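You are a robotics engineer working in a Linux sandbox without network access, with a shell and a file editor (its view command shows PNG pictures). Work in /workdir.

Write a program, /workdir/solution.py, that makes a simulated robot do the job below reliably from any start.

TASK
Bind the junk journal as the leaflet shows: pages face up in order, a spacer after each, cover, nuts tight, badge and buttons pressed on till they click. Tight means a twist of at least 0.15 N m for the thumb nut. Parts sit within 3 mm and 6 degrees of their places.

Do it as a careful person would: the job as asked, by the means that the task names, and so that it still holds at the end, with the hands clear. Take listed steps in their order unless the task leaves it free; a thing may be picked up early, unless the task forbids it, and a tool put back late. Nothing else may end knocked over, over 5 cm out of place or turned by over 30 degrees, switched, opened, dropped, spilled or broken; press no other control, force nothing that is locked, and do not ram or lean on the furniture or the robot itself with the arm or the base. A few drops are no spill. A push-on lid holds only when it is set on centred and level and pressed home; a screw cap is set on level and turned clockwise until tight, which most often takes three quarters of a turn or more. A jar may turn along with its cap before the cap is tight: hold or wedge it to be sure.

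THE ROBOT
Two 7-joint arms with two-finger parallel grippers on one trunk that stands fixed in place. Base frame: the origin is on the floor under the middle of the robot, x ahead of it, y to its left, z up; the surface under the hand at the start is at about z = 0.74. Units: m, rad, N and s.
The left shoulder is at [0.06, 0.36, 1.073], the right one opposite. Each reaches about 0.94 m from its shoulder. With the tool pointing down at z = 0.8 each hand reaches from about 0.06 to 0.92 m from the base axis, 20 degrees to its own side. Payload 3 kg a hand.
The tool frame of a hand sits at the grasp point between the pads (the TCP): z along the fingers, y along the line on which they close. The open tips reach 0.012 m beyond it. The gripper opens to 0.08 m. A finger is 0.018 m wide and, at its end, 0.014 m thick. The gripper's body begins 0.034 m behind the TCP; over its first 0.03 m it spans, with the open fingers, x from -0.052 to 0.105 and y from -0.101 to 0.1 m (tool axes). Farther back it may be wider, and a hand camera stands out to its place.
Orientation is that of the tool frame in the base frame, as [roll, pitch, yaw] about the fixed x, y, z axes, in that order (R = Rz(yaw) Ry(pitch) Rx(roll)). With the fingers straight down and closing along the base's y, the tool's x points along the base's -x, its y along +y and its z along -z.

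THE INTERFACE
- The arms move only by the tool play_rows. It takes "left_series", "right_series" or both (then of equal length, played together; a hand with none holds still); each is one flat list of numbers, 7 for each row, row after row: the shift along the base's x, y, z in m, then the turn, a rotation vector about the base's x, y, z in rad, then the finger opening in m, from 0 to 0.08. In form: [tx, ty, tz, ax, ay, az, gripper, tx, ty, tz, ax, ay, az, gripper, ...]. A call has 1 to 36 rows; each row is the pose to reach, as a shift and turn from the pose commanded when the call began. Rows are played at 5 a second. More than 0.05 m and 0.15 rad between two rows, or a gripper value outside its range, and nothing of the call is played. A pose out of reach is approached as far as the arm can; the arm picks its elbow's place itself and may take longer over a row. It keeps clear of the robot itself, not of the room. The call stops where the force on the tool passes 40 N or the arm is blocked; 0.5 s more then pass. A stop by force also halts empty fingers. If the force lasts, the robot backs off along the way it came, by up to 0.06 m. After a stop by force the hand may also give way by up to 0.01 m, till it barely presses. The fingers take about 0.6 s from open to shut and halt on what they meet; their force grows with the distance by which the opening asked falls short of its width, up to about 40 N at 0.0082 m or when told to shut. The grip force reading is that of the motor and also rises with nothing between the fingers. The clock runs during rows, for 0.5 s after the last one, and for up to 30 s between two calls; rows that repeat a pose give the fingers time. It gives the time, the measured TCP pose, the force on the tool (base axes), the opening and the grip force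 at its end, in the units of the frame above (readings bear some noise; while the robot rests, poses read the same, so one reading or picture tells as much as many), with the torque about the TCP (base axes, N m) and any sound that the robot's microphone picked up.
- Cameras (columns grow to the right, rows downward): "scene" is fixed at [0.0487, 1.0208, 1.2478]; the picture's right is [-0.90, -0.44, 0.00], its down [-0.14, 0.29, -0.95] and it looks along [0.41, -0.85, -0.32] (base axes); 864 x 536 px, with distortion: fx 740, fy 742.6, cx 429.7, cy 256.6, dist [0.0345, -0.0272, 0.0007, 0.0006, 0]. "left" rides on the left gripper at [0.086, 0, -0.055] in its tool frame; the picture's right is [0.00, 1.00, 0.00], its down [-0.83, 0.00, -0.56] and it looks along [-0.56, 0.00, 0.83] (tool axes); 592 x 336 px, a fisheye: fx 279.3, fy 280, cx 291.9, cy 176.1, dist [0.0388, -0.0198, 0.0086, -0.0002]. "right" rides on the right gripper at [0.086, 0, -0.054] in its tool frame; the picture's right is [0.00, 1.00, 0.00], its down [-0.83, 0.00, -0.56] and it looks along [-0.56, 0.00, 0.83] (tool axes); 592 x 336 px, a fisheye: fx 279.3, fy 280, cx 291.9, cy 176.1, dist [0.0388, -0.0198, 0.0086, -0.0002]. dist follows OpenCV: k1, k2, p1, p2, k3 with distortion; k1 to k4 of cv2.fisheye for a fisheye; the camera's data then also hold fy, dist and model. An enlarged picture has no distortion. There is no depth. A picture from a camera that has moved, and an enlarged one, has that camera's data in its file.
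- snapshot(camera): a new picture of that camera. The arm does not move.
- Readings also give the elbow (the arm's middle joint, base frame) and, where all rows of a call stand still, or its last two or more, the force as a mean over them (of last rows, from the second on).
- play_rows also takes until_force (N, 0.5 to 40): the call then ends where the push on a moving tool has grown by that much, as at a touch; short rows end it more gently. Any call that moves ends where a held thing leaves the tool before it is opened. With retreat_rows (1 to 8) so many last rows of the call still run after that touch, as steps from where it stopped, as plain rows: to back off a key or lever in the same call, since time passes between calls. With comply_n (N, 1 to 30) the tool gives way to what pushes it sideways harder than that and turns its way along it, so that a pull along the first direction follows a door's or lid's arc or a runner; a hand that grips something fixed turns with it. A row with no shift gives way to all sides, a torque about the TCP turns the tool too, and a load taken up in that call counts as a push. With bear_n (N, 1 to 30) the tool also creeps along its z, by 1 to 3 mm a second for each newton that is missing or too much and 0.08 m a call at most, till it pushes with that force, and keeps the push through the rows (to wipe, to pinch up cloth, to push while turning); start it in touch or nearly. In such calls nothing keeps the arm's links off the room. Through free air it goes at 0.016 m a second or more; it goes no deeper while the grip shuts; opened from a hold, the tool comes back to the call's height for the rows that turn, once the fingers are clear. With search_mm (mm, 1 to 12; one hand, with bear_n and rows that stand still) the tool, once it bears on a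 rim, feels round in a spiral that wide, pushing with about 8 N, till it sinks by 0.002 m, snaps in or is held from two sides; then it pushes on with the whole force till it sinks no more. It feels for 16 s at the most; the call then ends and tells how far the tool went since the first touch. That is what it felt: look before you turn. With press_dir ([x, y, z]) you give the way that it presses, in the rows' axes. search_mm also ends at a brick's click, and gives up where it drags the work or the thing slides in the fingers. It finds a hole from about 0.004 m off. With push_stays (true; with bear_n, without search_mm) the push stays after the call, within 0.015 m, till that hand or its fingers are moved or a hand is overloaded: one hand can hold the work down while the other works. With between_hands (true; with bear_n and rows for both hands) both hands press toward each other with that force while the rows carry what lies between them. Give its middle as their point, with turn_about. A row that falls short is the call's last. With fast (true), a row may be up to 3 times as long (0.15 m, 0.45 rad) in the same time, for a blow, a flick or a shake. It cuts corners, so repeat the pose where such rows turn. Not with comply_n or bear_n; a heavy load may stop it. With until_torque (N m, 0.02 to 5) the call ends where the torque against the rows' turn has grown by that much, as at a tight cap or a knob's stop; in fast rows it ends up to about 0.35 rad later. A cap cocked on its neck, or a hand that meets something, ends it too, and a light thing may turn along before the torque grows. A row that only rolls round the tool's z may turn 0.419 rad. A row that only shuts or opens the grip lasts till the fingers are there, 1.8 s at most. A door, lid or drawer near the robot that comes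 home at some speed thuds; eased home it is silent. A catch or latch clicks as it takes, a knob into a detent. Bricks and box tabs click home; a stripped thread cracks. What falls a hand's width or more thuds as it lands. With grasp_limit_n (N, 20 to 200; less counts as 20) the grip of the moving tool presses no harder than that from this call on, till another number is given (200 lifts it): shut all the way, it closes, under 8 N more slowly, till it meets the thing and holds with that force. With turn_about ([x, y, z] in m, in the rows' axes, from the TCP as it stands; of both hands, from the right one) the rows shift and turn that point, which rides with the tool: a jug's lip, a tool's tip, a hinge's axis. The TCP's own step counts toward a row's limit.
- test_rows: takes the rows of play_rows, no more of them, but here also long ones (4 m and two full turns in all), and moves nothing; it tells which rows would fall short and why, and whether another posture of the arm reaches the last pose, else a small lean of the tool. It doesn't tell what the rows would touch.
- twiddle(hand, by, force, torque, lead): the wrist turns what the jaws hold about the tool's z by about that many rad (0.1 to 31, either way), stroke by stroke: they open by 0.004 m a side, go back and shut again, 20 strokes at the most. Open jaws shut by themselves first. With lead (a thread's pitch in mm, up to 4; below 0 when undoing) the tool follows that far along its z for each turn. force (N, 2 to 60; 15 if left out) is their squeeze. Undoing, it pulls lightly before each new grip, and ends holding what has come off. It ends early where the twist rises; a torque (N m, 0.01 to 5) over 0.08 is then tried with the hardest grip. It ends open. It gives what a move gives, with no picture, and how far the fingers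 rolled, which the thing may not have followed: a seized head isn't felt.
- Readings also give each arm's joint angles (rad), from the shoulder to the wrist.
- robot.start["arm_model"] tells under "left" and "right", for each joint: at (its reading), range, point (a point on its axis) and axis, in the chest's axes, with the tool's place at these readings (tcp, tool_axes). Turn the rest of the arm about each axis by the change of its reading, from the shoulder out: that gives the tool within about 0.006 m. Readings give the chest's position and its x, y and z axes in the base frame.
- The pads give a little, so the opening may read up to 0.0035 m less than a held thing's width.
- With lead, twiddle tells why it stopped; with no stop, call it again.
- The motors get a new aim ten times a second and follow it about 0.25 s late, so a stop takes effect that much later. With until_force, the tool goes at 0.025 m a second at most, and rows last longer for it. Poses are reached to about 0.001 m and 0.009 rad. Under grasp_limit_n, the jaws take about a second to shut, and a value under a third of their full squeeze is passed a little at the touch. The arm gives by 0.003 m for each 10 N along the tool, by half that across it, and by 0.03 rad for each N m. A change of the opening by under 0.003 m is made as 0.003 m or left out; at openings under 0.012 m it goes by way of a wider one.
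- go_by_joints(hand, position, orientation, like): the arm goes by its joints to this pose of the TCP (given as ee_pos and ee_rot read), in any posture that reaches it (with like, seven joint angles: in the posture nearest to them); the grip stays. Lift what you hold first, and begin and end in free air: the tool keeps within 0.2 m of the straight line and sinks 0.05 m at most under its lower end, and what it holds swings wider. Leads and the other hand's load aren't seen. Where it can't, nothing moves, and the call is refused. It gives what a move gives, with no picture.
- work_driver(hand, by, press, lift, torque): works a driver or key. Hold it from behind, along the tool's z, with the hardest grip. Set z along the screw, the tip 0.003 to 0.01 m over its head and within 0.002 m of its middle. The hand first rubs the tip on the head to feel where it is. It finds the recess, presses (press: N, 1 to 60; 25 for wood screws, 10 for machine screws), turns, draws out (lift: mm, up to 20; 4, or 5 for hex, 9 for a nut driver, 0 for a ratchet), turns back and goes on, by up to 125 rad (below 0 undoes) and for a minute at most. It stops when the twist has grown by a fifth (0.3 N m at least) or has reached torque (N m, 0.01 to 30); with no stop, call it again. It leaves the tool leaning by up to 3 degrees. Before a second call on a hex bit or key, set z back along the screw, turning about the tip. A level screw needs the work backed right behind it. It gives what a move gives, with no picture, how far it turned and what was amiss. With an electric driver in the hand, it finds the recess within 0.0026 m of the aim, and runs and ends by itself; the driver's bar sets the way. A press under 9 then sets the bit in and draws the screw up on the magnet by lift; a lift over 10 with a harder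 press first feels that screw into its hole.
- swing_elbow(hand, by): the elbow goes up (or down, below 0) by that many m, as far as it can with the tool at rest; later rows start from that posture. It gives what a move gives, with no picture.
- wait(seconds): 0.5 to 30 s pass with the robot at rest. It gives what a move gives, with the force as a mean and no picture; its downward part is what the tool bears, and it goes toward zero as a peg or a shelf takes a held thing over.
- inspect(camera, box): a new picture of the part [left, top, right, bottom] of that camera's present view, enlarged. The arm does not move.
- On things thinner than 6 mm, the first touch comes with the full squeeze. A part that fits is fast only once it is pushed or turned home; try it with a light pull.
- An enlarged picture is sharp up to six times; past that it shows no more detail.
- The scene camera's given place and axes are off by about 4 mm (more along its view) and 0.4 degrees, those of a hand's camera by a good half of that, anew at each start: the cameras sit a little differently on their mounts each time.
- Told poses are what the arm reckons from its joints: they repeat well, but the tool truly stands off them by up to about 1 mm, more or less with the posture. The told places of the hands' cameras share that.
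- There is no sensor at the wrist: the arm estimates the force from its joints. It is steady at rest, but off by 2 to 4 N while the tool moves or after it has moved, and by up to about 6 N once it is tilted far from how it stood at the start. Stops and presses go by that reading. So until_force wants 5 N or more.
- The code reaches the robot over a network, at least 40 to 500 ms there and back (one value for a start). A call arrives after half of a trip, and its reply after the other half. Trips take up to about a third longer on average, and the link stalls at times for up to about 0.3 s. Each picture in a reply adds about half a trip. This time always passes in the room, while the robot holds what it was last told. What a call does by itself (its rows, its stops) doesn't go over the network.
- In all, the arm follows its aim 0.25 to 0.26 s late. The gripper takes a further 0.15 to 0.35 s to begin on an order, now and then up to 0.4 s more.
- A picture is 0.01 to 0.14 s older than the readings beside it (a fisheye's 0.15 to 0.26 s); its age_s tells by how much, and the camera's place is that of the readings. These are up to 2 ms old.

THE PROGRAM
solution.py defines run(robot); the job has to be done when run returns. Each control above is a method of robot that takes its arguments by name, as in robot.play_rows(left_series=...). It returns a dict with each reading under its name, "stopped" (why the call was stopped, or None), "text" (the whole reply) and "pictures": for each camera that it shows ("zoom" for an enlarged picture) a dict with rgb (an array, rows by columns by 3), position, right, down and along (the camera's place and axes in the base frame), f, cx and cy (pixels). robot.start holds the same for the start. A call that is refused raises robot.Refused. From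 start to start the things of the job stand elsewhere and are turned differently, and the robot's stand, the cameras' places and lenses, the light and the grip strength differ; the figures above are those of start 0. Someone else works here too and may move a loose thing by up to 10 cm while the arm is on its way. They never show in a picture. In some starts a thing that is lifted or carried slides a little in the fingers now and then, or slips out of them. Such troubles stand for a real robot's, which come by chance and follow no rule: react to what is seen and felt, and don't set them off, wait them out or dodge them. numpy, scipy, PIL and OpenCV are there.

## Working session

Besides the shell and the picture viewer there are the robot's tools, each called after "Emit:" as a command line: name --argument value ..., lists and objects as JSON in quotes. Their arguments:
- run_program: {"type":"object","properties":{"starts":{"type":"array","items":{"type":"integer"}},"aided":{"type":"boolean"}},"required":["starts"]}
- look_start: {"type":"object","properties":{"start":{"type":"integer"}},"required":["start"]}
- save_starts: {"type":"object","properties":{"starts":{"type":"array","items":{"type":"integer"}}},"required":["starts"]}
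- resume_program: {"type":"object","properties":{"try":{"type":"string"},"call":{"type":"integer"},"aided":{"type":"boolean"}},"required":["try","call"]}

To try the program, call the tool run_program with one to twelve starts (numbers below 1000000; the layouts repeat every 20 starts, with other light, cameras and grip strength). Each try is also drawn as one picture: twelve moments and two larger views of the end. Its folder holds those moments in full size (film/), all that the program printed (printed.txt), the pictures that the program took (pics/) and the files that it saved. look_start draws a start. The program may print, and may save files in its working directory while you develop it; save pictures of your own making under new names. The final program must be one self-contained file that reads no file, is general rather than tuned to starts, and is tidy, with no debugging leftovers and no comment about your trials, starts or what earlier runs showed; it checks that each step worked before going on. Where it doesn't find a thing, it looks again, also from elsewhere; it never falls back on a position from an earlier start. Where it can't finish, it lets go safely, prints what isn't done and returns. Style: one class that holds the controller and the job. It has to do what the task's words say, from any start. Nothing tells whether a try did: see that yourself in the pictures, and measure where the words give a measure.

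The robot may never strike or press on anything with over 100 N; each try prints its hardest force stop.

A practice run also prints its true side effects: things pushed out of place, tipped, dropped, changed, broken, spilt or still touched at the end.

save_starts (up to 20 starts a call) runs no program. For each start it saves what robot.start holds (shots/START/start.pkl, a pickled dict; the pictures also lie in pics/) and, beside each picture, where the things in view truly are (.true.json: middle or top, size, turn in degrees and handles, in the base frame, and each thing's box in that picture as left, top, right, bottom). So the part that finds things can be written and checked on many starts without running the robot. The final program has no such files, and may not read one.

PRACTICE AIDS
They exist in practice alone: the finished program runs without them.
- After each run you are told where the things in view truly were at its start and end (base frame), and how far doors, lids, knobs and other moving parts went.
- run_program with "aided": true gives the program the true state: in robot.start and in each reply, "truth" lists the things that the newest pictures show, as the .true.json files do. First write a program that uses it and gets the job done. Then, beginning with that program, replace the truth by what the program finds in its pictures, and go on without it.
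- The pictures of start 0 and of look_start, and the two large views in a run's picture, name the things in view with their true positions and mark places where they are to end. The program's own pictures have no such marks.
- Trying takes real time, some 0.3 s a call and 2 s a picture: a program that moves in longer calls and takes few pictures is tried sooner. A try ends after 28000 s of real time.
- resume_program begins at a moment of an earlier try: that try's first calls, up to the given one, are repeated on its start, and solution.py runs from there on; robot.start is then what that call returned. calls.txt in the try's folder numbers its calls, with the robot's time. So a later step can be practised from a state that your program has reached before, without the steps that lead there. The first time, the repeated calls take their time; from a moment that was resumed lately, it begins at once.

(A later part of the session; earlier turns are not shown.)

View /workdir/dev/m_scene_0.png

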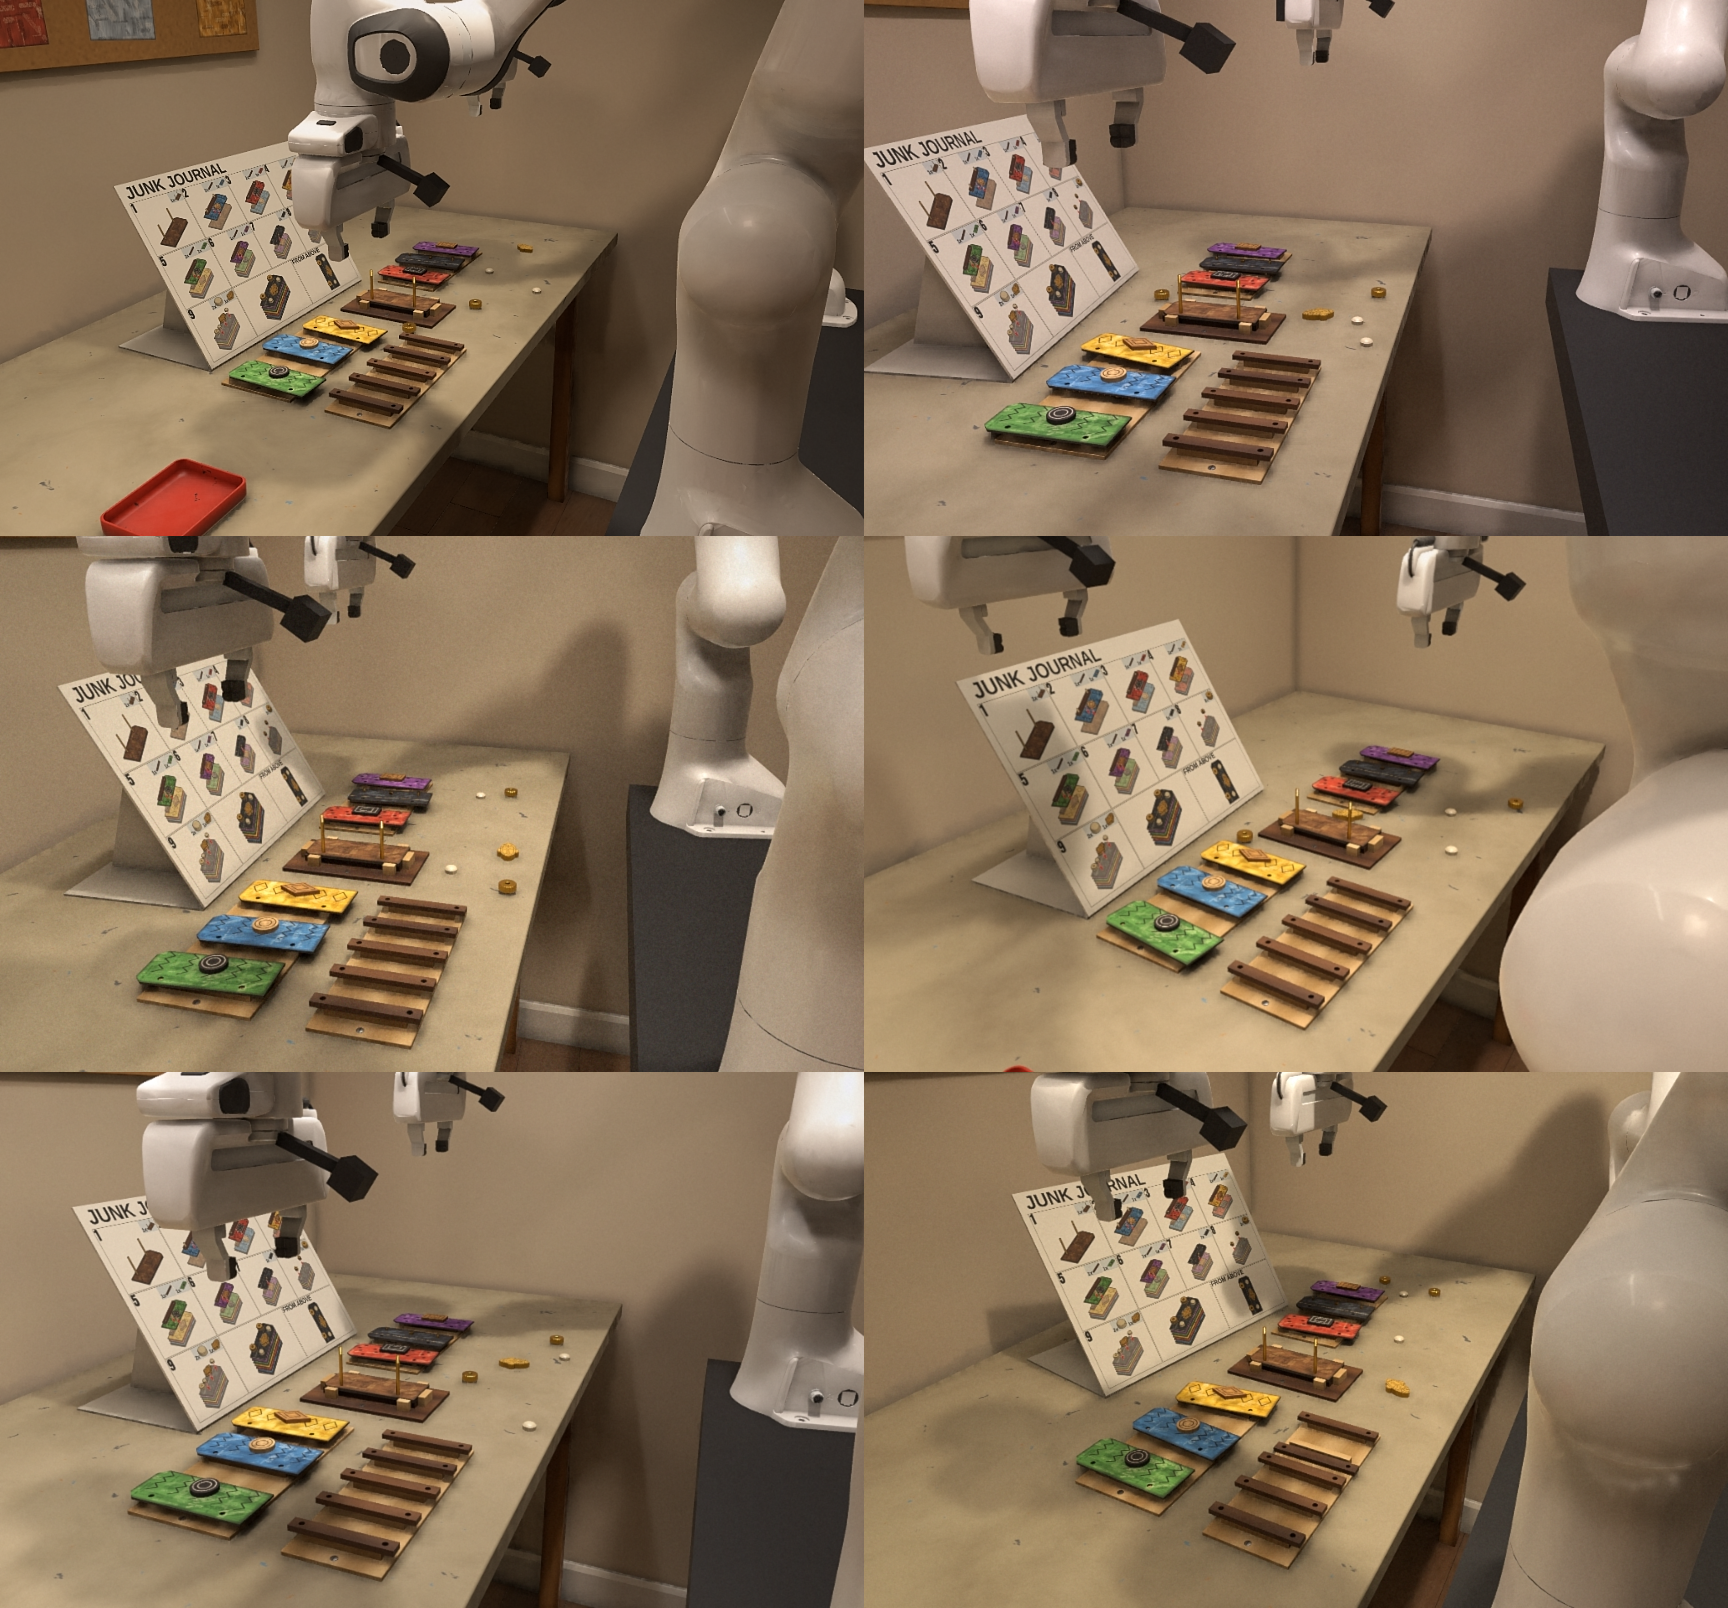

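View /workdir/dev/m_right_0.png

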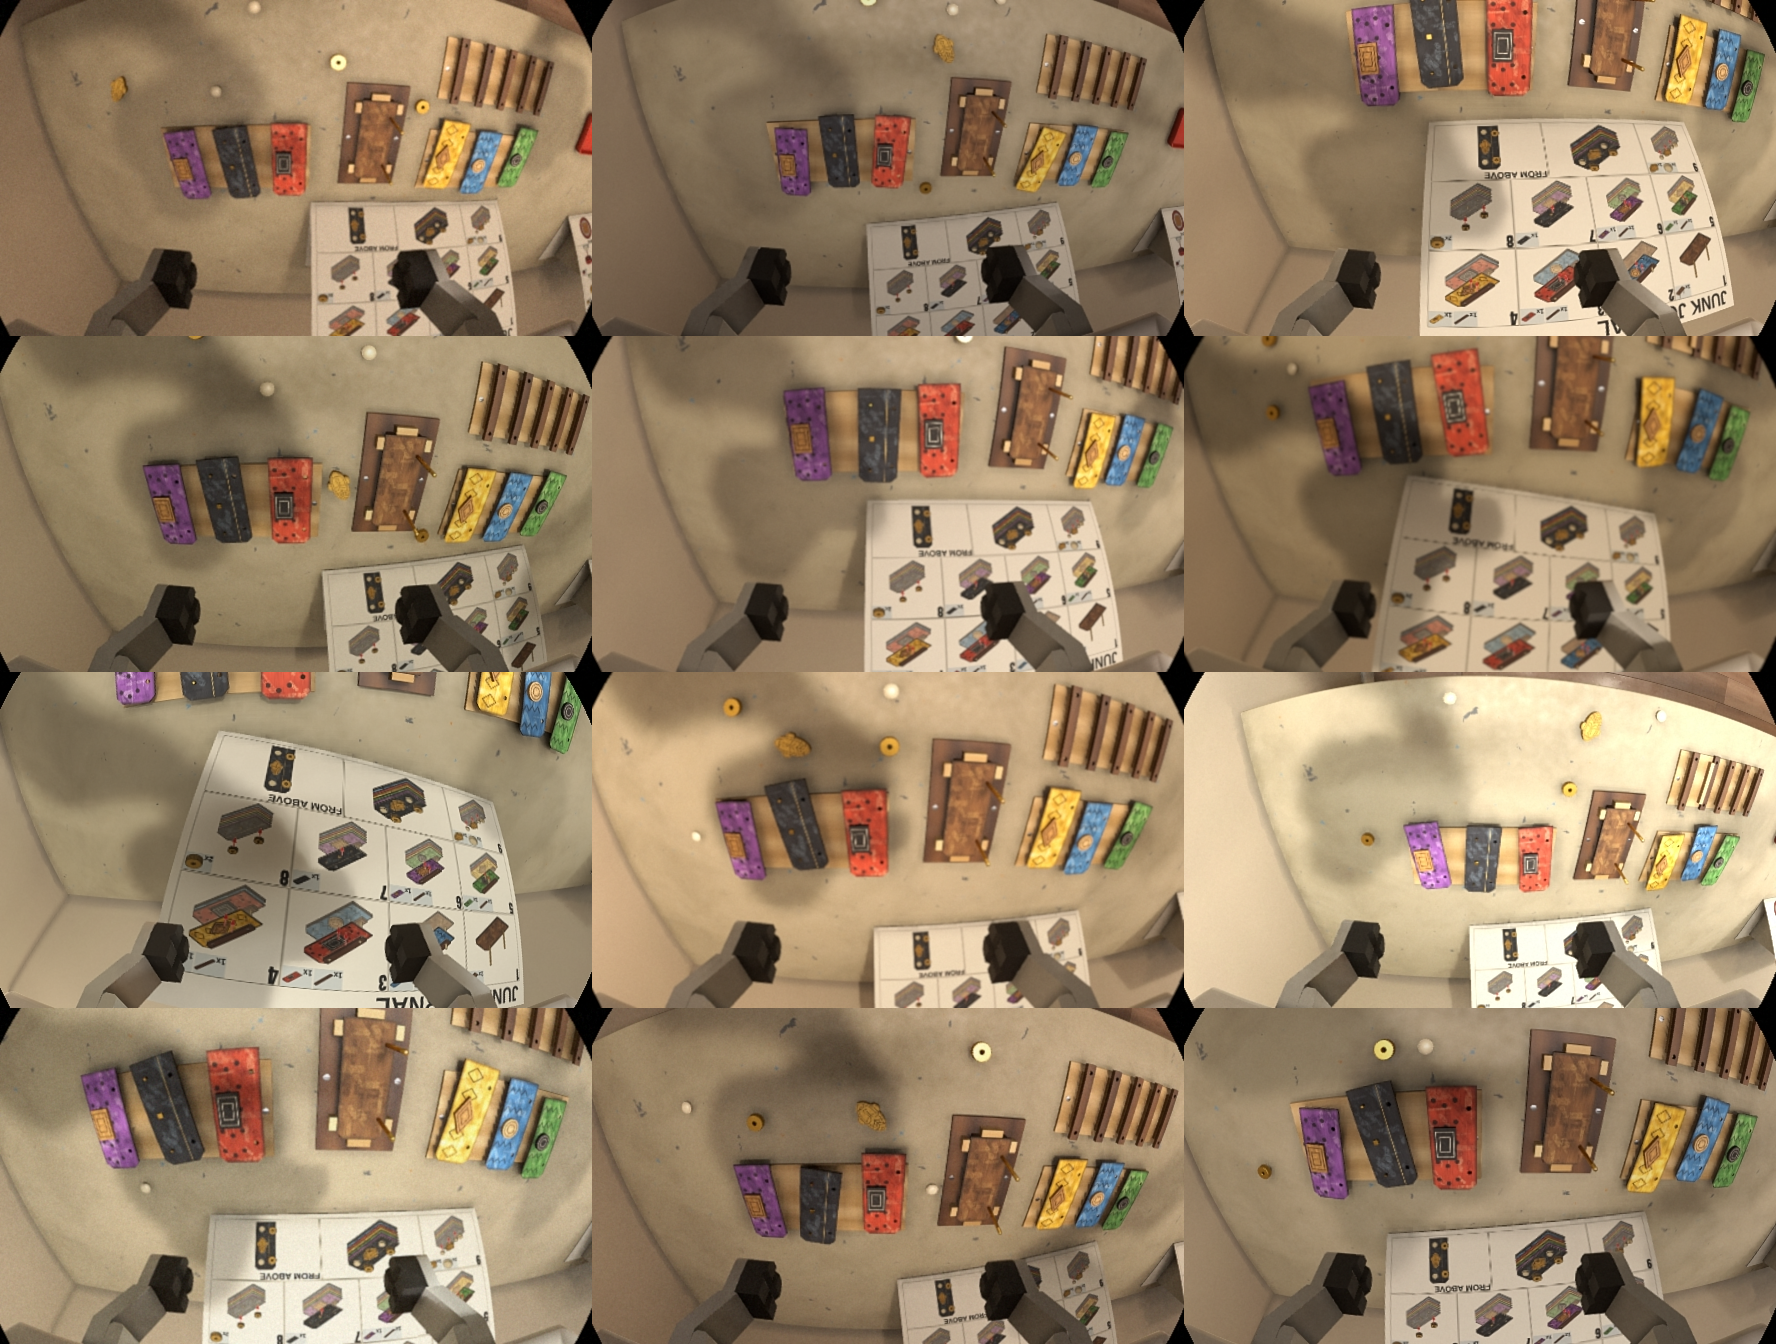

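View /workdir/dev/m_left_0.png

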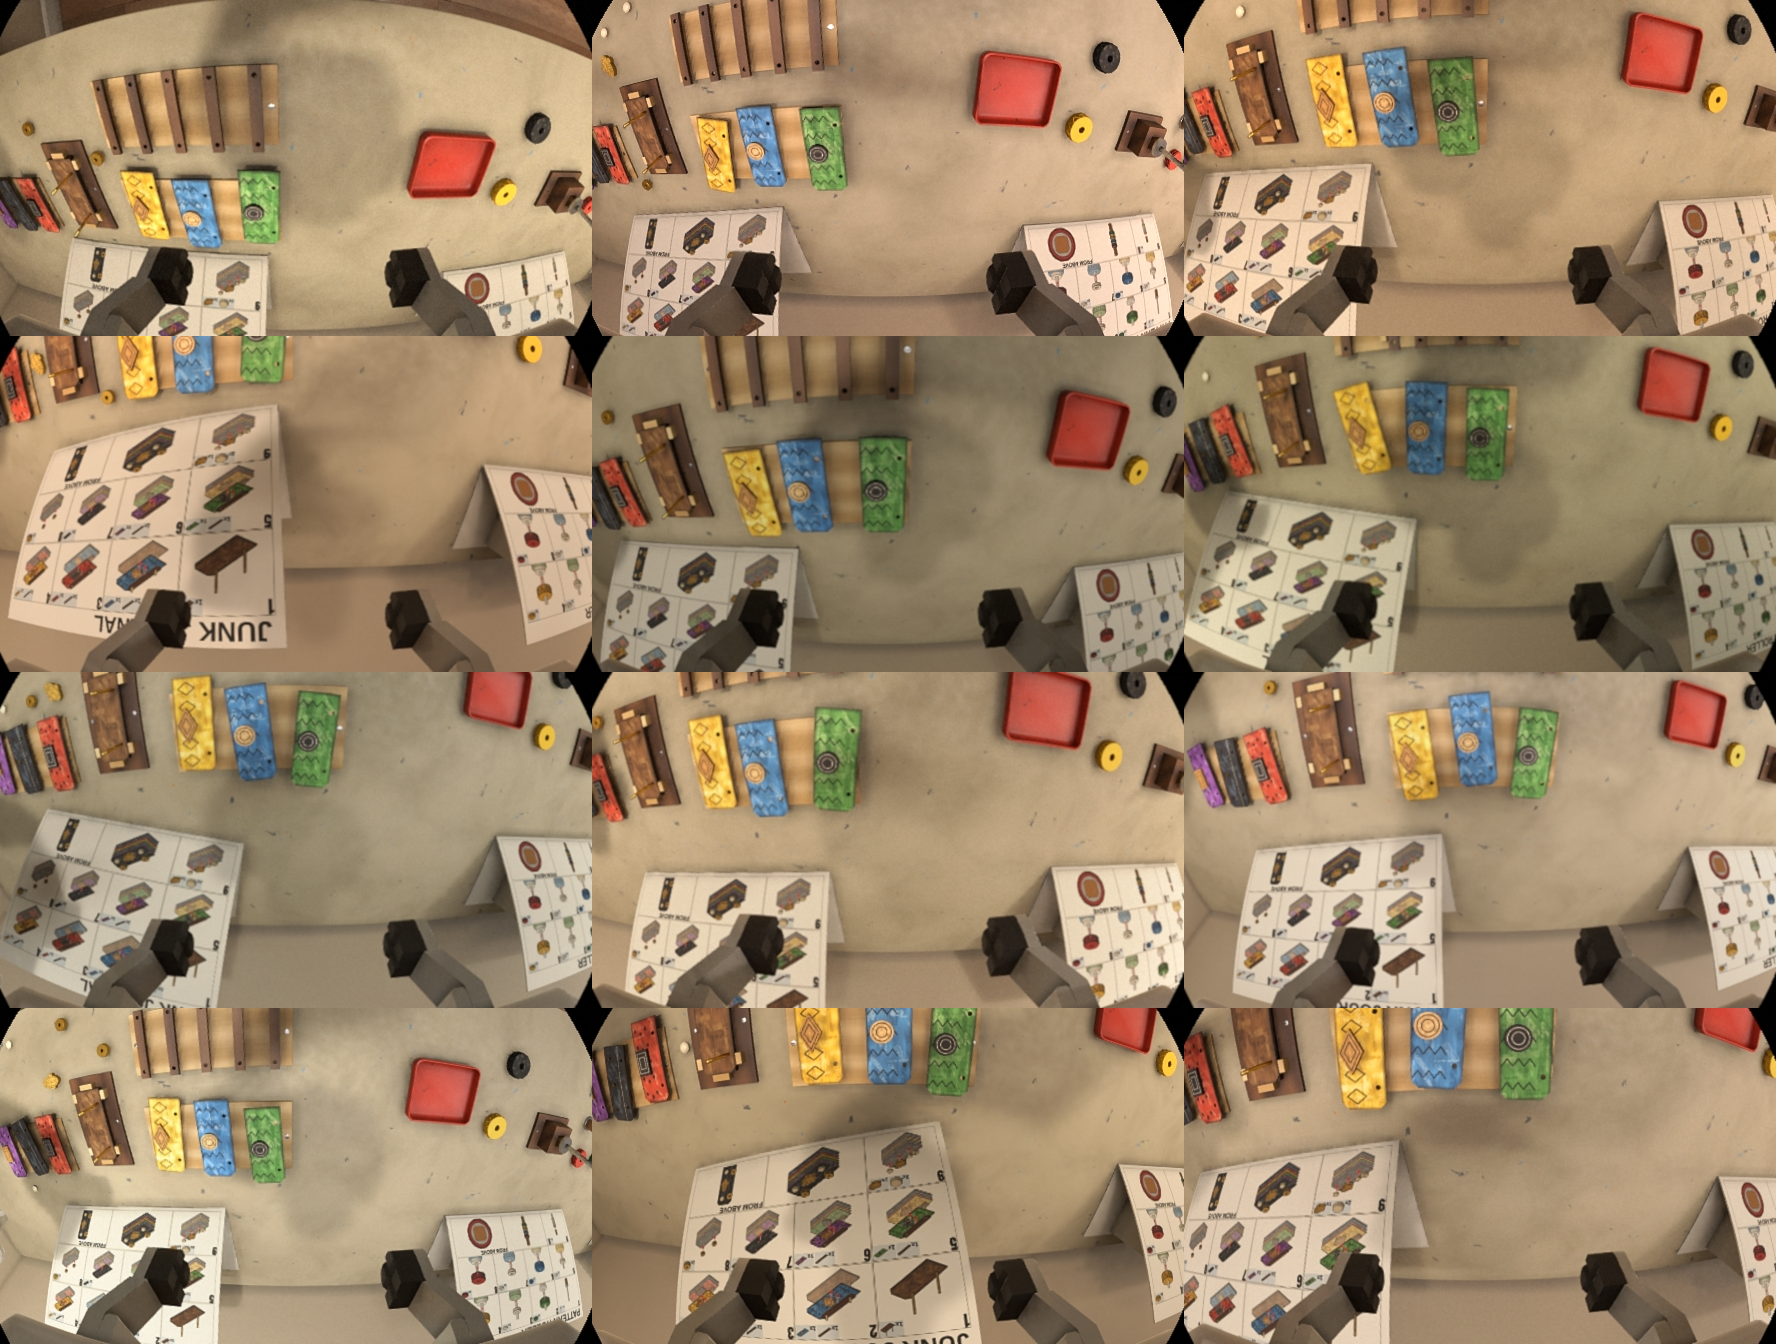

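```bash
cd /workdir; python3 -c "
import json,pickle
for i in range(20):
    d={}
    for c in ('scene','right','left'):
        for t in json.load(open(f'shots/{i}/pics/000_{c}.true.json'))['things']:
            d[(t['name'],tuple(t['centre']))]=t
    s=pickle.load(open(f'shots/{i}/start.pkl','rb'))
    print(i,s['left_ee_pos'],s['right_ee_pos'],s['chest position'],s['pictures']['scene']['position'])
    print('   ','; '.join(f\"{k[0][:9]} {k[1][0]:.3f},{k[1][1]:.3f},{k[1][2]:.3f} {d[k]['yaw']:.0f}\" for k in sorted(d) ))
"; cat shots/0/pics/000_left.true.json | python3 -m json.tool | grep name
```

```text
0 [0.479, 0.3148, 0.9973] [0.5214, -0.1795, 1.0878] [-0.0001, -0.0002, 1.0729] [0.0487 1.0208 1.2478]
    blue page 0.670,0.175,0.758 -90; bone butt 0.434,-0.231,0.744 -112; bone butt 0.553,-0.294,0.744 -8; front cov 0.676,-0.269,0.758 -83; green pag 0.655,0.271,0.758 -92; mask badg 0.535,-0.463,0.744 -122; purple pa 0.680,-0.357,0.758 -86; red page 0.670,-0.185,0.758 -90; spacer st 0.505,0.075,0.757 -90; spacer st 0.505,0.125,0.757 -90; spacer st 0.505,0.175,0.757 -90; spacer st 0.505,0.225,0.757 -90; spacer st 0.505,0.275,0.757 -90; thumb nut 0.510,-0.116,0.746 -78; thumb nut 0.570,0.024,0.746 -37; yellow pa 0.656,0.090,0.758 -94
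1 [0.5643, 0.3054, 1.0532] [0.5268, -0.2536, 1.0985] [-0.0001, -0.0001, 1.0729] [0.2804 0.8112 1.1343]
    blue page 0.670,0.125,0.758 -90; bone butt 0.414,-0.085,0.744 -6; bone butt 0.438,-0.156,0.744 -138; front cov 0.666,-0.324,0.758 -88; green pag 0.677,0.222,0.758 -89; mask badg 0.497,-0.165,0.744 -62; purple pa 0.686,-0.409,0.758 -95; red page 0.668,-0.243,0.758 -94; spacer st 0.505,0.025,0.757 -90; spacer st 0.505,0.075,0.757 -90; spacer st 0.505,0.125,0.757 -90; spacer st 0.505,0.175,0.757 -90; spacer st 0.505,0.225,0.757 -90; thumb nut 0.426,-0.273,0.746 172; thumb nut 0.744,-0.176,0.746 -113; yellow pa 0.682,0.038,0.758 -100
2 [0.5329, 0.282, 1.0394] [0.6058, -0.2287, 1.0596] [-0.0, 0.0003, 1.0732] [0.2152 0.8016 1.1611]
    blue page 0.559,0.175,0.758 -86; bone butt 0.399,-0.056,0.744 82; bone butt 0.413,-0.355,0.744 -29; front cov 0.554,-0.277,0.758 -86; green pag 0.575,0.257,0.758 -86; mask badg 0.333,-0.132,0.744 -173; purple pa 0.577,-0.359,0.758 -91; red page 0.566,-0.186,0.758 -88; spacer st 0.405,0.075,0.757 -90; spacer st 0.405,0.125,0.757 -90; spacer st 0.405,0.175,0.757 -90; spacer st 0.405,0.225,0.757 -90; spacer st 0.405,0.275,0.757 -90; thumb nut 0.317,-0.019,0.746 22; thumb nut 0.364,-0.378,0.746 -71; yellow pa 0.558,0.086,0.758 -90
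3 [0.6679, 0.1956, 1.0769] [0.4472, -0.2876, 1.0191] [-0.0, -0.0, 1.073] [0.0778 0.6582 1.2232]
    blue page 0.571,0.069,0.758 -92; bone butt 0.368,-0.204,0.744 132; bone butt 0.414,-0.319,0.744 21; front cov 0.564,-0.381,0.758 -86; green pag 0.563,0.164,0.758 -95; mask badg 0.541,-0.226,0.744 -63; purple pa 0.570,-0.465,0.758 -90; red page 0.565,-0.292,0.758 -90; spacer st 0.405,-0.025,0.757 -90; spacer st 0.405,0.025,0.757 -90; spacer st 0.405,0.075,0.757 -90; spacer st 0.405,0.125,0.757 -90; spacer st 0.405,0.175,0.757 -90; thumb nut 0.339,-0.397,0.746 -175; thumb nut 0.628,-0.081,0.746 59; yellow pa 0.570,-0.015,0.758 -90
4 [0.534, 0.1641, 1.0048] [0.5845, -0.3614, 1.0635] [-0.0001, 0.0, 1.0731] [0.1795 0.6678 1.1283]
    blue page 0.620,0.067,0.758 -89; bone butt 0.362,-0.138,0.744 102; bone butt 0.372,-0.404,0.744 21; front cov 0.624,-0.368,0.758 -92; green pag 0.620,0.165,0.758 -90; mask badg 0.438,-0.345,0.744 103; purple pa 0.620,-0.465,0.758 -90; red page 0.616,-0.285,0.758 -86; spacer st 0.455,-0.025,0.757 -90; spacer st 0.455,0.025,0.757 -90; spacer st 0.455,0.075,0.757 -90; spacer st 0.455,0.125,0.757 -90; spacer st 0.455,0.175,0.757 -90; thumb nut 0.400,-0.474,0.746 -149; thumb nut 0.481,-0.260,0.746 -131; yellow pa 0.629,-0.011,0.758 -88
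5 [0.4902, 0.2928, 1.0691] [0.5188, -0.1244, 1.0446] [-0.0001, -0.0, 1.0729] [0.0831 0.7635 1.2131]
    blue page 0.520,0.224,0.758 -94; bone butt 0.378,-0.179,0.744 141; bone butt 0.438,-0.375,0.744 144; front cov 0.518,-0.226,0.758 -87; green pag 0.530,0.308,0.758 -91; mask badg 0.327,-0.023,0.744 60; purple pa 0.534,-0.316,0.758 -88; red page 0.508,-0.141,0.758 -83; spacer st 0.355,0.125,0.757 -90; spacer st 0.355,0.188,0.748 -89; spacer st 0.355,0.225,0.757 -90; spacer st 0.355,0.275,0.757 -90; spacer st 0.355,0.325,0.757 -90; thumb nut 0.386,-0.406,0.746 -59; thumb nut 0.495,-0.423,0.746 -137; yellow pa 0.516,0.132,0.758 -81
6 [0.541, 0.2216, 1.0821] [0.6504, -0.1821, 1.0378] [0.0, -0.0001, 1.0732] [0.1722 0.7788 1.1623]
    blue page 0.526,0.169,0.758 -84; bone butt 0.276,-0.309,0.744 45; bone butt 0.405,-0.322,0.744 -99; front cov 0.515,-0.281,0.758 -87; green pag 0.537,0.255,0.758 -95; mask badg 0.411,-0.167,0.744 136; purple pa 0.509,-0.367,0.758 -94; red page 0.520,-0.185,0.758 -90; spacer st 0.355,0.075,0.757 -90; spacer st 0.355,0.125,0.757 -90; spacer st 0.355,0.175,0.757 -90; spacer st 0.355,0.225,0.757 -90; spacer st 0.355,0.275,0.757 -90; thumb nut 0.350,-0.160,0.746 69; thumb nut 0.413,-0.227,0.746 -26; yellow pa 0.508,0.089,0.758 -91
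7 [0.5495, 0.2299, 1.0385] [0.4547, -0.259, 1.0191] [-0.0001, -0.0, 1.073] [0.1628 0.6719 1.0721]
    blue page 0.574,0.069,0.758 -89; bone butt 0.386,-0.249,0.744 132; bone butt 0.570,-0.557,0.744 -45; front cov 0.555,-0.373,0.758 -83; green pag 0.567,0.170,0.758 -96; mask badg 0.445,-0.368,0.744 -18; purple pa 0.578,-0.466,0.758 -93; red page 0.569,-0.281,0.758 -89; spacer st 0.405,-0.025,0.757 -90; spacer st 0.405,0.025,0.757 -90; spacer st 0.405,0.075,0.757 -90; spacer st 0.405,0.125,0.757 -90; spacer st 0.405,0.175,0.757 -90; thumb nut 0.388,-0.438,0.746 -49; thumb nut 0.449,-0.251,0.746 12; yellow pa 0.558,-0.008,0.758 -91
8 [0.6081, 0.0272, 1.0956] [0.4261, -0.4326, 1.0751] [-0.0002, 0.0001, 1.0732] [ 0.2034 -0.2673  1.7593]
    blue page 0.606,0.026,0.758 -84; bone butt 0.358,-0.155,0.744 58; bone butt 0.360,-0.469,0.744 66; front cov 0.619,-0.424,0.758 -93; green pag 0.626,0.112,0.758 -94; mask badg 0.390,-0.271,0.744 70; purple pa 0.613,-0.513,0.758 -83; red page 0.619,-0.333,0.758 -84; spacer st 0.455,-0.075,0.757 -90; spacer st 0.455,-0.012,0.748 -90; spacer st 0.455,0.025,0.757 -90; spacer st 0.455,0.075,0.757 -90; spacer st 0.455,0.125,0.757 -90; thumb nut 0.488,-0.293,0.746 -49; thumb nut 0.579,-0.619,0.746 -80; yellow pa 0.628,-0.061,0.758 -85
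9 [0.4661, 0.2967, 1.099] [0.5503, -0.1308, 0.9949] [-0.0, 0.0001, 1.073] [0.058  0.7023 1.1965]
    blue page 0.570,0.175,0.758 -90; bone butt 0.336,-0.254,0.744 146; bone butt 0.678,-0.343,0.744 178; front cov 0.563,-0.274,0.758 -80; green pag 0.584,0.257,0.758 -87; mask badg 0.435,-0.147,0.744 -178; purple pa 0.569,-0.361,0.758 -89; red page 0.563,-0.190,0.758 -89; spacer st 0.405,0.075,0.757 -90; spacer st 0.405,0.125,0.757 -90; spacer st 0.405,0.175,0.757 -90; spacer st 0.405,0.225,0.757 -90; spacer st 0.405,0.275,0.757 -90; thumb nut 0.339,-0.090,0.746 -35; thumb nut 0.402,-0.005,0.746 -125; yellow pa 0.561,0.091,0.758 -96
10 [0.6229, 0.0274, 1.0628] [0.4097, -0.3363, 1.0089] [-0.0, 0.0001, 1.0729] [ 0.1726 -0.4839  2.0899]
    blue page 0.560,0.032,0.758 -89; bone butt 0.416,-0.603,0.744 93; bone butt 0.551,-0.266,0.744 101; front cov 0.579,-0.428,0.758 -100; green pag 0.573,0.111,0.758 -91; mask badg 0.443,-0.349,0.744 -46; purple pa 0.570,-0.515,0.758 -90; red page 0.557,-0.335,0.758 -91; spacer st 0.405,-0.075,0.757 -90; spacer st 0.405,-0.025,0.757 -90; spacer st 0.405,0.025,0.757 -90; spacer st 0.405,0.075,0.757 -90; spacer st 0.405,0.125,0.757 -90; thumb nut 0.360,-0.226,0.746 143; thumb nut 0.445,-0.497,0.746 158; yellow pa 0.558,-0.055,0.758 -88
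11 [0.5819, 0.1166, 0.9984] [0.4575, -0.2608, 1.002] [-0.0001, -0.0, 1.073] [ 0.1528 -0.3584  1.8033]
    blue page 0.508,0.075,0.758 -94; bone butt 0.323,-0.185,0.744 -47; bone butt 0.409,-0.312,0.744 62; front cov 0.514,-0.369,0.758 -82; green pag 0.520,0.165,0.758 -88; mask badg 0.294,-0.448,0.744 94; purple pa 0.536,-0.459,0.758 -98; red page 0.520,-0.285,0.758 -90; spacer st 0.355,-0.025,0.757 -90; spacer st 0.355,0.025,0.757 -90; spacer st 0.355,0.075,0.757 -90; spacer st 0.355,0.125,0.757 -90; spacer st 0.355,0.175,0.757 -90; thumb nut 0.409,-0.357,0.746 140; thumb nut 0.561,-0.586,0.746 -51; yellow pa 0.528,-0.011,0.758 -93
12 [0.5357, 0.2373, 1.0651] [0.5519, -0.1734, 1.0103] [-0.0001, -0.0001, 1.0731] [0.1825 0.6951 1.1877]
    blue page 0.557,0.133,0.758 -92; bone butt 0.371,-0.276,0.744 173; bone butt 0.651,-0.091,0.744 -14; front cov 0.562,-0.328,0.758 -81; green pag 0.570,0.215,0.758 -90; mask badg 0.325,-0.233,0.744 -174; purple pa 0.570,-0.415,0.758 -90; red page 0.574,-0.231,0.758 -87; spacer st 0.405,0.025,0.757 -90; spacer st 0.405,0.075,0.757 -90; spacer st 0.405,0.125,0.757 -90; spacer st 0.405,0.175,0.757 -90; spacer st 0.405,0.225,0.757 -90; thumb nut 0.347,-0.324,0.746 -1; thumb nut 0.396,-0.080,0.746 -117; yellow pa 0.581,0.044,0.758 -87
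13 [0.5995, 0.3083, 1.0935] [0.5636, -0.1941, 1.0448] [0.0, -0.0001, 1.0731] [0.2301 0.7755 1.264 ]
    blue page 0.503,0.133,0.758 -85; bone butt 0.284,-0.065,0.744 110; bone butt 0.344,-0.127,0.744 88; front cov 0.516,-0.329,0.758 -93; green pag 0.528,0.219,0.758 -95; mask badg 0.393,-0.421,0.744 -35; purple pa 0.505,-0.423,0.758 -90; red page 0.518,-0.235,0.758 -80; spacer st 0.355,0.025,0.757 -90; spacer st 0.355,0.075,0.757 -90; spacer st 0.355,0.125,0.757 -90; spacer st 0.355,0.175,0.757 -90; spacer st 0.355,0.225,0.757 -90; thumb nut 0.286,-0.169,0.746 86; thumb nut 0.346,-0.253,0.746 141; yellow pa 0.512,0.032,0.758 -98
14 [0.5149, 0.166, 1.0636] [0.5328, -0.2921, 1.0187] [-0.0, 0.0001, 1.0732] [ 0.2636 -0.3637  1.8368]
    blue page 0.554,0.028,0.758 -96; bone butt 0.393,-0.252,0.744 48; bone butt 0.435,-0.429,0.744 -18; front cov 0.568,-0.432,0.758 -91; green pag 0.570,0.115,0.758 -90; mask badg 0.679,-0.560,0.744 11; purple pa 0.555,-0.519,0.758 -96; red page 0.574,-0.328,0.758 -89; spacer st 0.405,-0.075,0.757 -90; spacer st 0.405,-0.025,0.757 -90; spacer st 0.405,0.025,0.757 -90; spacer st 0.405,0.075,0.757 -90; spacer st 0.405,0.125,0.757 -90; thumb nut 0.437,-0.375,0.746 -131; thumb nut 0.470,-0.307,0.746 -136; yellow pa 0.563,-0.059,0.758 -97
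15 [0.4673, 0.2315, 1.0923] [0.4957, -0.1669, 1.0873] [0.0001, 0.0, 1.0731] [ 0.2984 -0.038   1.7814]
    blue page 0.566,0.124,0.758 -96; bone butt 0.330,-0.127,0.744 126; bone butt 0.410,-0.110,0.744 30; front cov 0.576,-0.316,0.758 -88; green pag 0.556,0.211,0.758 -91; mask badg 0.451,-0.207,0.744 177; purple pa 0.572,-0.410,0.758 -82; red page 0.565,-0.232,0.758 -89; spacer st 0.405,0.025,0.757 -90; spacer st 0.405,0.075,0.757 -90; spacer st 0.405,0.125,0.757 -90; spacer st 0.405,0.175,0.757 -90; spacer st 0.405,0.225,0.757 -90; thumb nut 0.316,-0.058,0.746 127; thumb nut 0.669,-0.135,0.746 60; yellow pa 0.570,0.035,0.758 -90
16 [0.5335, 0.1156, 1.0847] [0.4753, -0.3761, 1.0585] [-0.0001, -0.0001, 1.0731] [0.1754 0.6206 1.1007]
    blue page 0.570,0.019,0.758 -89; bone butt 0.348,-0.203,0.744 -126; bone butt 0.391,-0.236,0.744 -26; front cov 0.562,-0.422,0.758 -84; green pag 0.562,0.107,0.758 -83; mask badg 0.359,-0.513,0.744 149; purple pa 0.579,-0.508,0.758 -91; red page 0.570,-0.335,0.758 -90; spacer st 0.405,-0.075,0.757 -90; spacer st 0.405,-0.025,0.757 -90; spacer st 0.405,0.025,0.757 -90; spacer st 0.405,0.075,0.757 -90; spacer st 0.405,0.125,0.757 -90; thumb nut 0.366,-0.135,0.746 -49; thumb nut 0.418,-0.300,0.746 -66; yellow pa 0.574,-0.060,0.758 -94
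17 [0.5856, 0.1956, 1.0461] [0.5457, -0.2537, 1.0827] [-0.0002, -0.0001, 1.0731] [0.2738 0.6366 1.1336]
    blue page 0.659,0.071,0.758 -86; bone butt 0.420,-0.062,0.744 -158; bone butt 0.527,-0.325,0.744 30; front cov 0.669,-0.384,0.758 -85; green pag 0.681,0.164,0.758 -91; mask badg 0.507,-0.509,0.744 130; purple pa 0.670,-0.465,0.758 -90; red page 0.683,-0.295,0.758 -92; spacer st 0.505,-0.025,0.757 -90; spacer st 0.505,0.025,0.757 -90; spacer st 0.505,0.075,0.757 -90; spacer st 0.505,0.125,0.757 -90; spacer st 0.505,0.175,0.757 -90; thumb nut 0.442,-0.375,0.746 -172; thumb nut 0.572,-0.068,0.746 67; yellow pa 0.679,-0.008,0.758 -91
18 [0.4875, 0.2816, 1.0982] [0.5224, -0.1249, 1.0169] [-0.0, 0.0, 1.0731] [0.3638 0.7739 1.1466]
    blue page 0.755,0.181,0.758 -94; bone butt 0.591,-0.032,0.744 54; bone butt 0.808,-0.453,0.744 -48; front cov 0.773,-0.270,0.758 -95; green pag 0.760,0.272,0.758 -89; mask badg 0.609,-0.093,0.744 80; purple pa 0.786,-0.361,0.758 -96; red page 0.755,-0.187,0.758 -85; spacer st 0.605,0.075,0.757 -90; spacer st 0.605,0.125,0.757 -90; spacer st 0.605,0.175,0.757 -90; spacer st 0.605,0.225,0.757 -90; spacer st 0.605,0.275,0.757 -90; thumb nut 0.518,-0.003,0.746 100; thumb nut 0.526,-0.307,0.746 38; yellow pa 0.778,0.080,0.758 -85
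19 [0.6012, 0.1576, 1.0467] [0.4919, -0.2034, 1.0114] [-0.0, 0.0001, 1.0731] [0.4345 1.0651 1.1666]
    blue page 0.668,0.080,0.758 -80; bone butt 0.450,-0.087,0.744 128; bone butt 0.563,-0.304,0.744 -144; front cov 0.687,-0.373,0.758 -83; green pag 0.670,0.168,0.758 -92; mask badg 0.494,-0.349,0.744 77; purple pa 0.675,-0.469,0.758 -86; red page 0.670,-0.283,0.758 -84; spacer st 0.505,-0.025,0.757 -90; spacer st 0.505,0.025,0.757 -90; spacer st 0.505,0.075,0.757 -90; spacer st 0.505,0.125,0.757 -90; spacer st 0.505,0.175,0.757 -90; thumb nut 0.454,-0.136,0.746 -122; thumb nut 0.757,-0.085,0.746 160; yellow pa 0.675,-0.013,0.758 -88
            "name": "blue page",
            "name": "spacer strip",
            "name": "red page",
            "name": "spacer strip",
            "name": "yellow page",
            "name": "spacer strip",
            "name": "green page",
            "name": "spacer strip",
            "name": "purple page",
            "name": "spacer strip",
            "name": "front cover",
            "name": "thumb nut",
            "name": "thumb nut",
            "name": "mask badge",
            "name": "bone button",
            "name": "bone button",
```

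Emit:
look_start --start 3

```text
t: 0.0
left_ee_pos: [0.6679, 0.1956, 1.0769]
left_ee_rot: [3.141, 0.0, 3.14]
left_ft_force: [0.0, 0.0, 0.0]
left_ft_torque: [0.0, 0.0, 0.0]
left_width: 0.08
left_finger_force: 0.1
left_joint angles: [0.178, 0.244, 0.094, 1.735, -0.024, 1.164, 0.279]
left_elbow: [0.212, 0.3251, 1.36]
right_ee_pos: [0.4472, -0.2876, 1.0191]
right_ee_rot: [-3.141, 0.0, 3.142]
right_ft_force: [0.0, 0.0, 0.0]
right_ft_torque: [0.0, 0.0, 0.0]
right_width: 0.08
right_finger_force: 0.0
right_joint angles: [0.101, -0.405, 0.082, 2.634, 0.04, 0.913, 0.154]
right_elbow: [0.011, -0.3582, 1.396]
chest position: [-0.0, -0.0, 1.073]
chest axes: [[1.0, -0.0002, 0.0], [0.0002, 1.0, 0.0], [0.0, 0.0, 1.0]]
pictures: runs/002_start3/pics/000_scene.png, runs/002_start3/pics/000_right.png, runs/002_start3/pics/000_left.png
```

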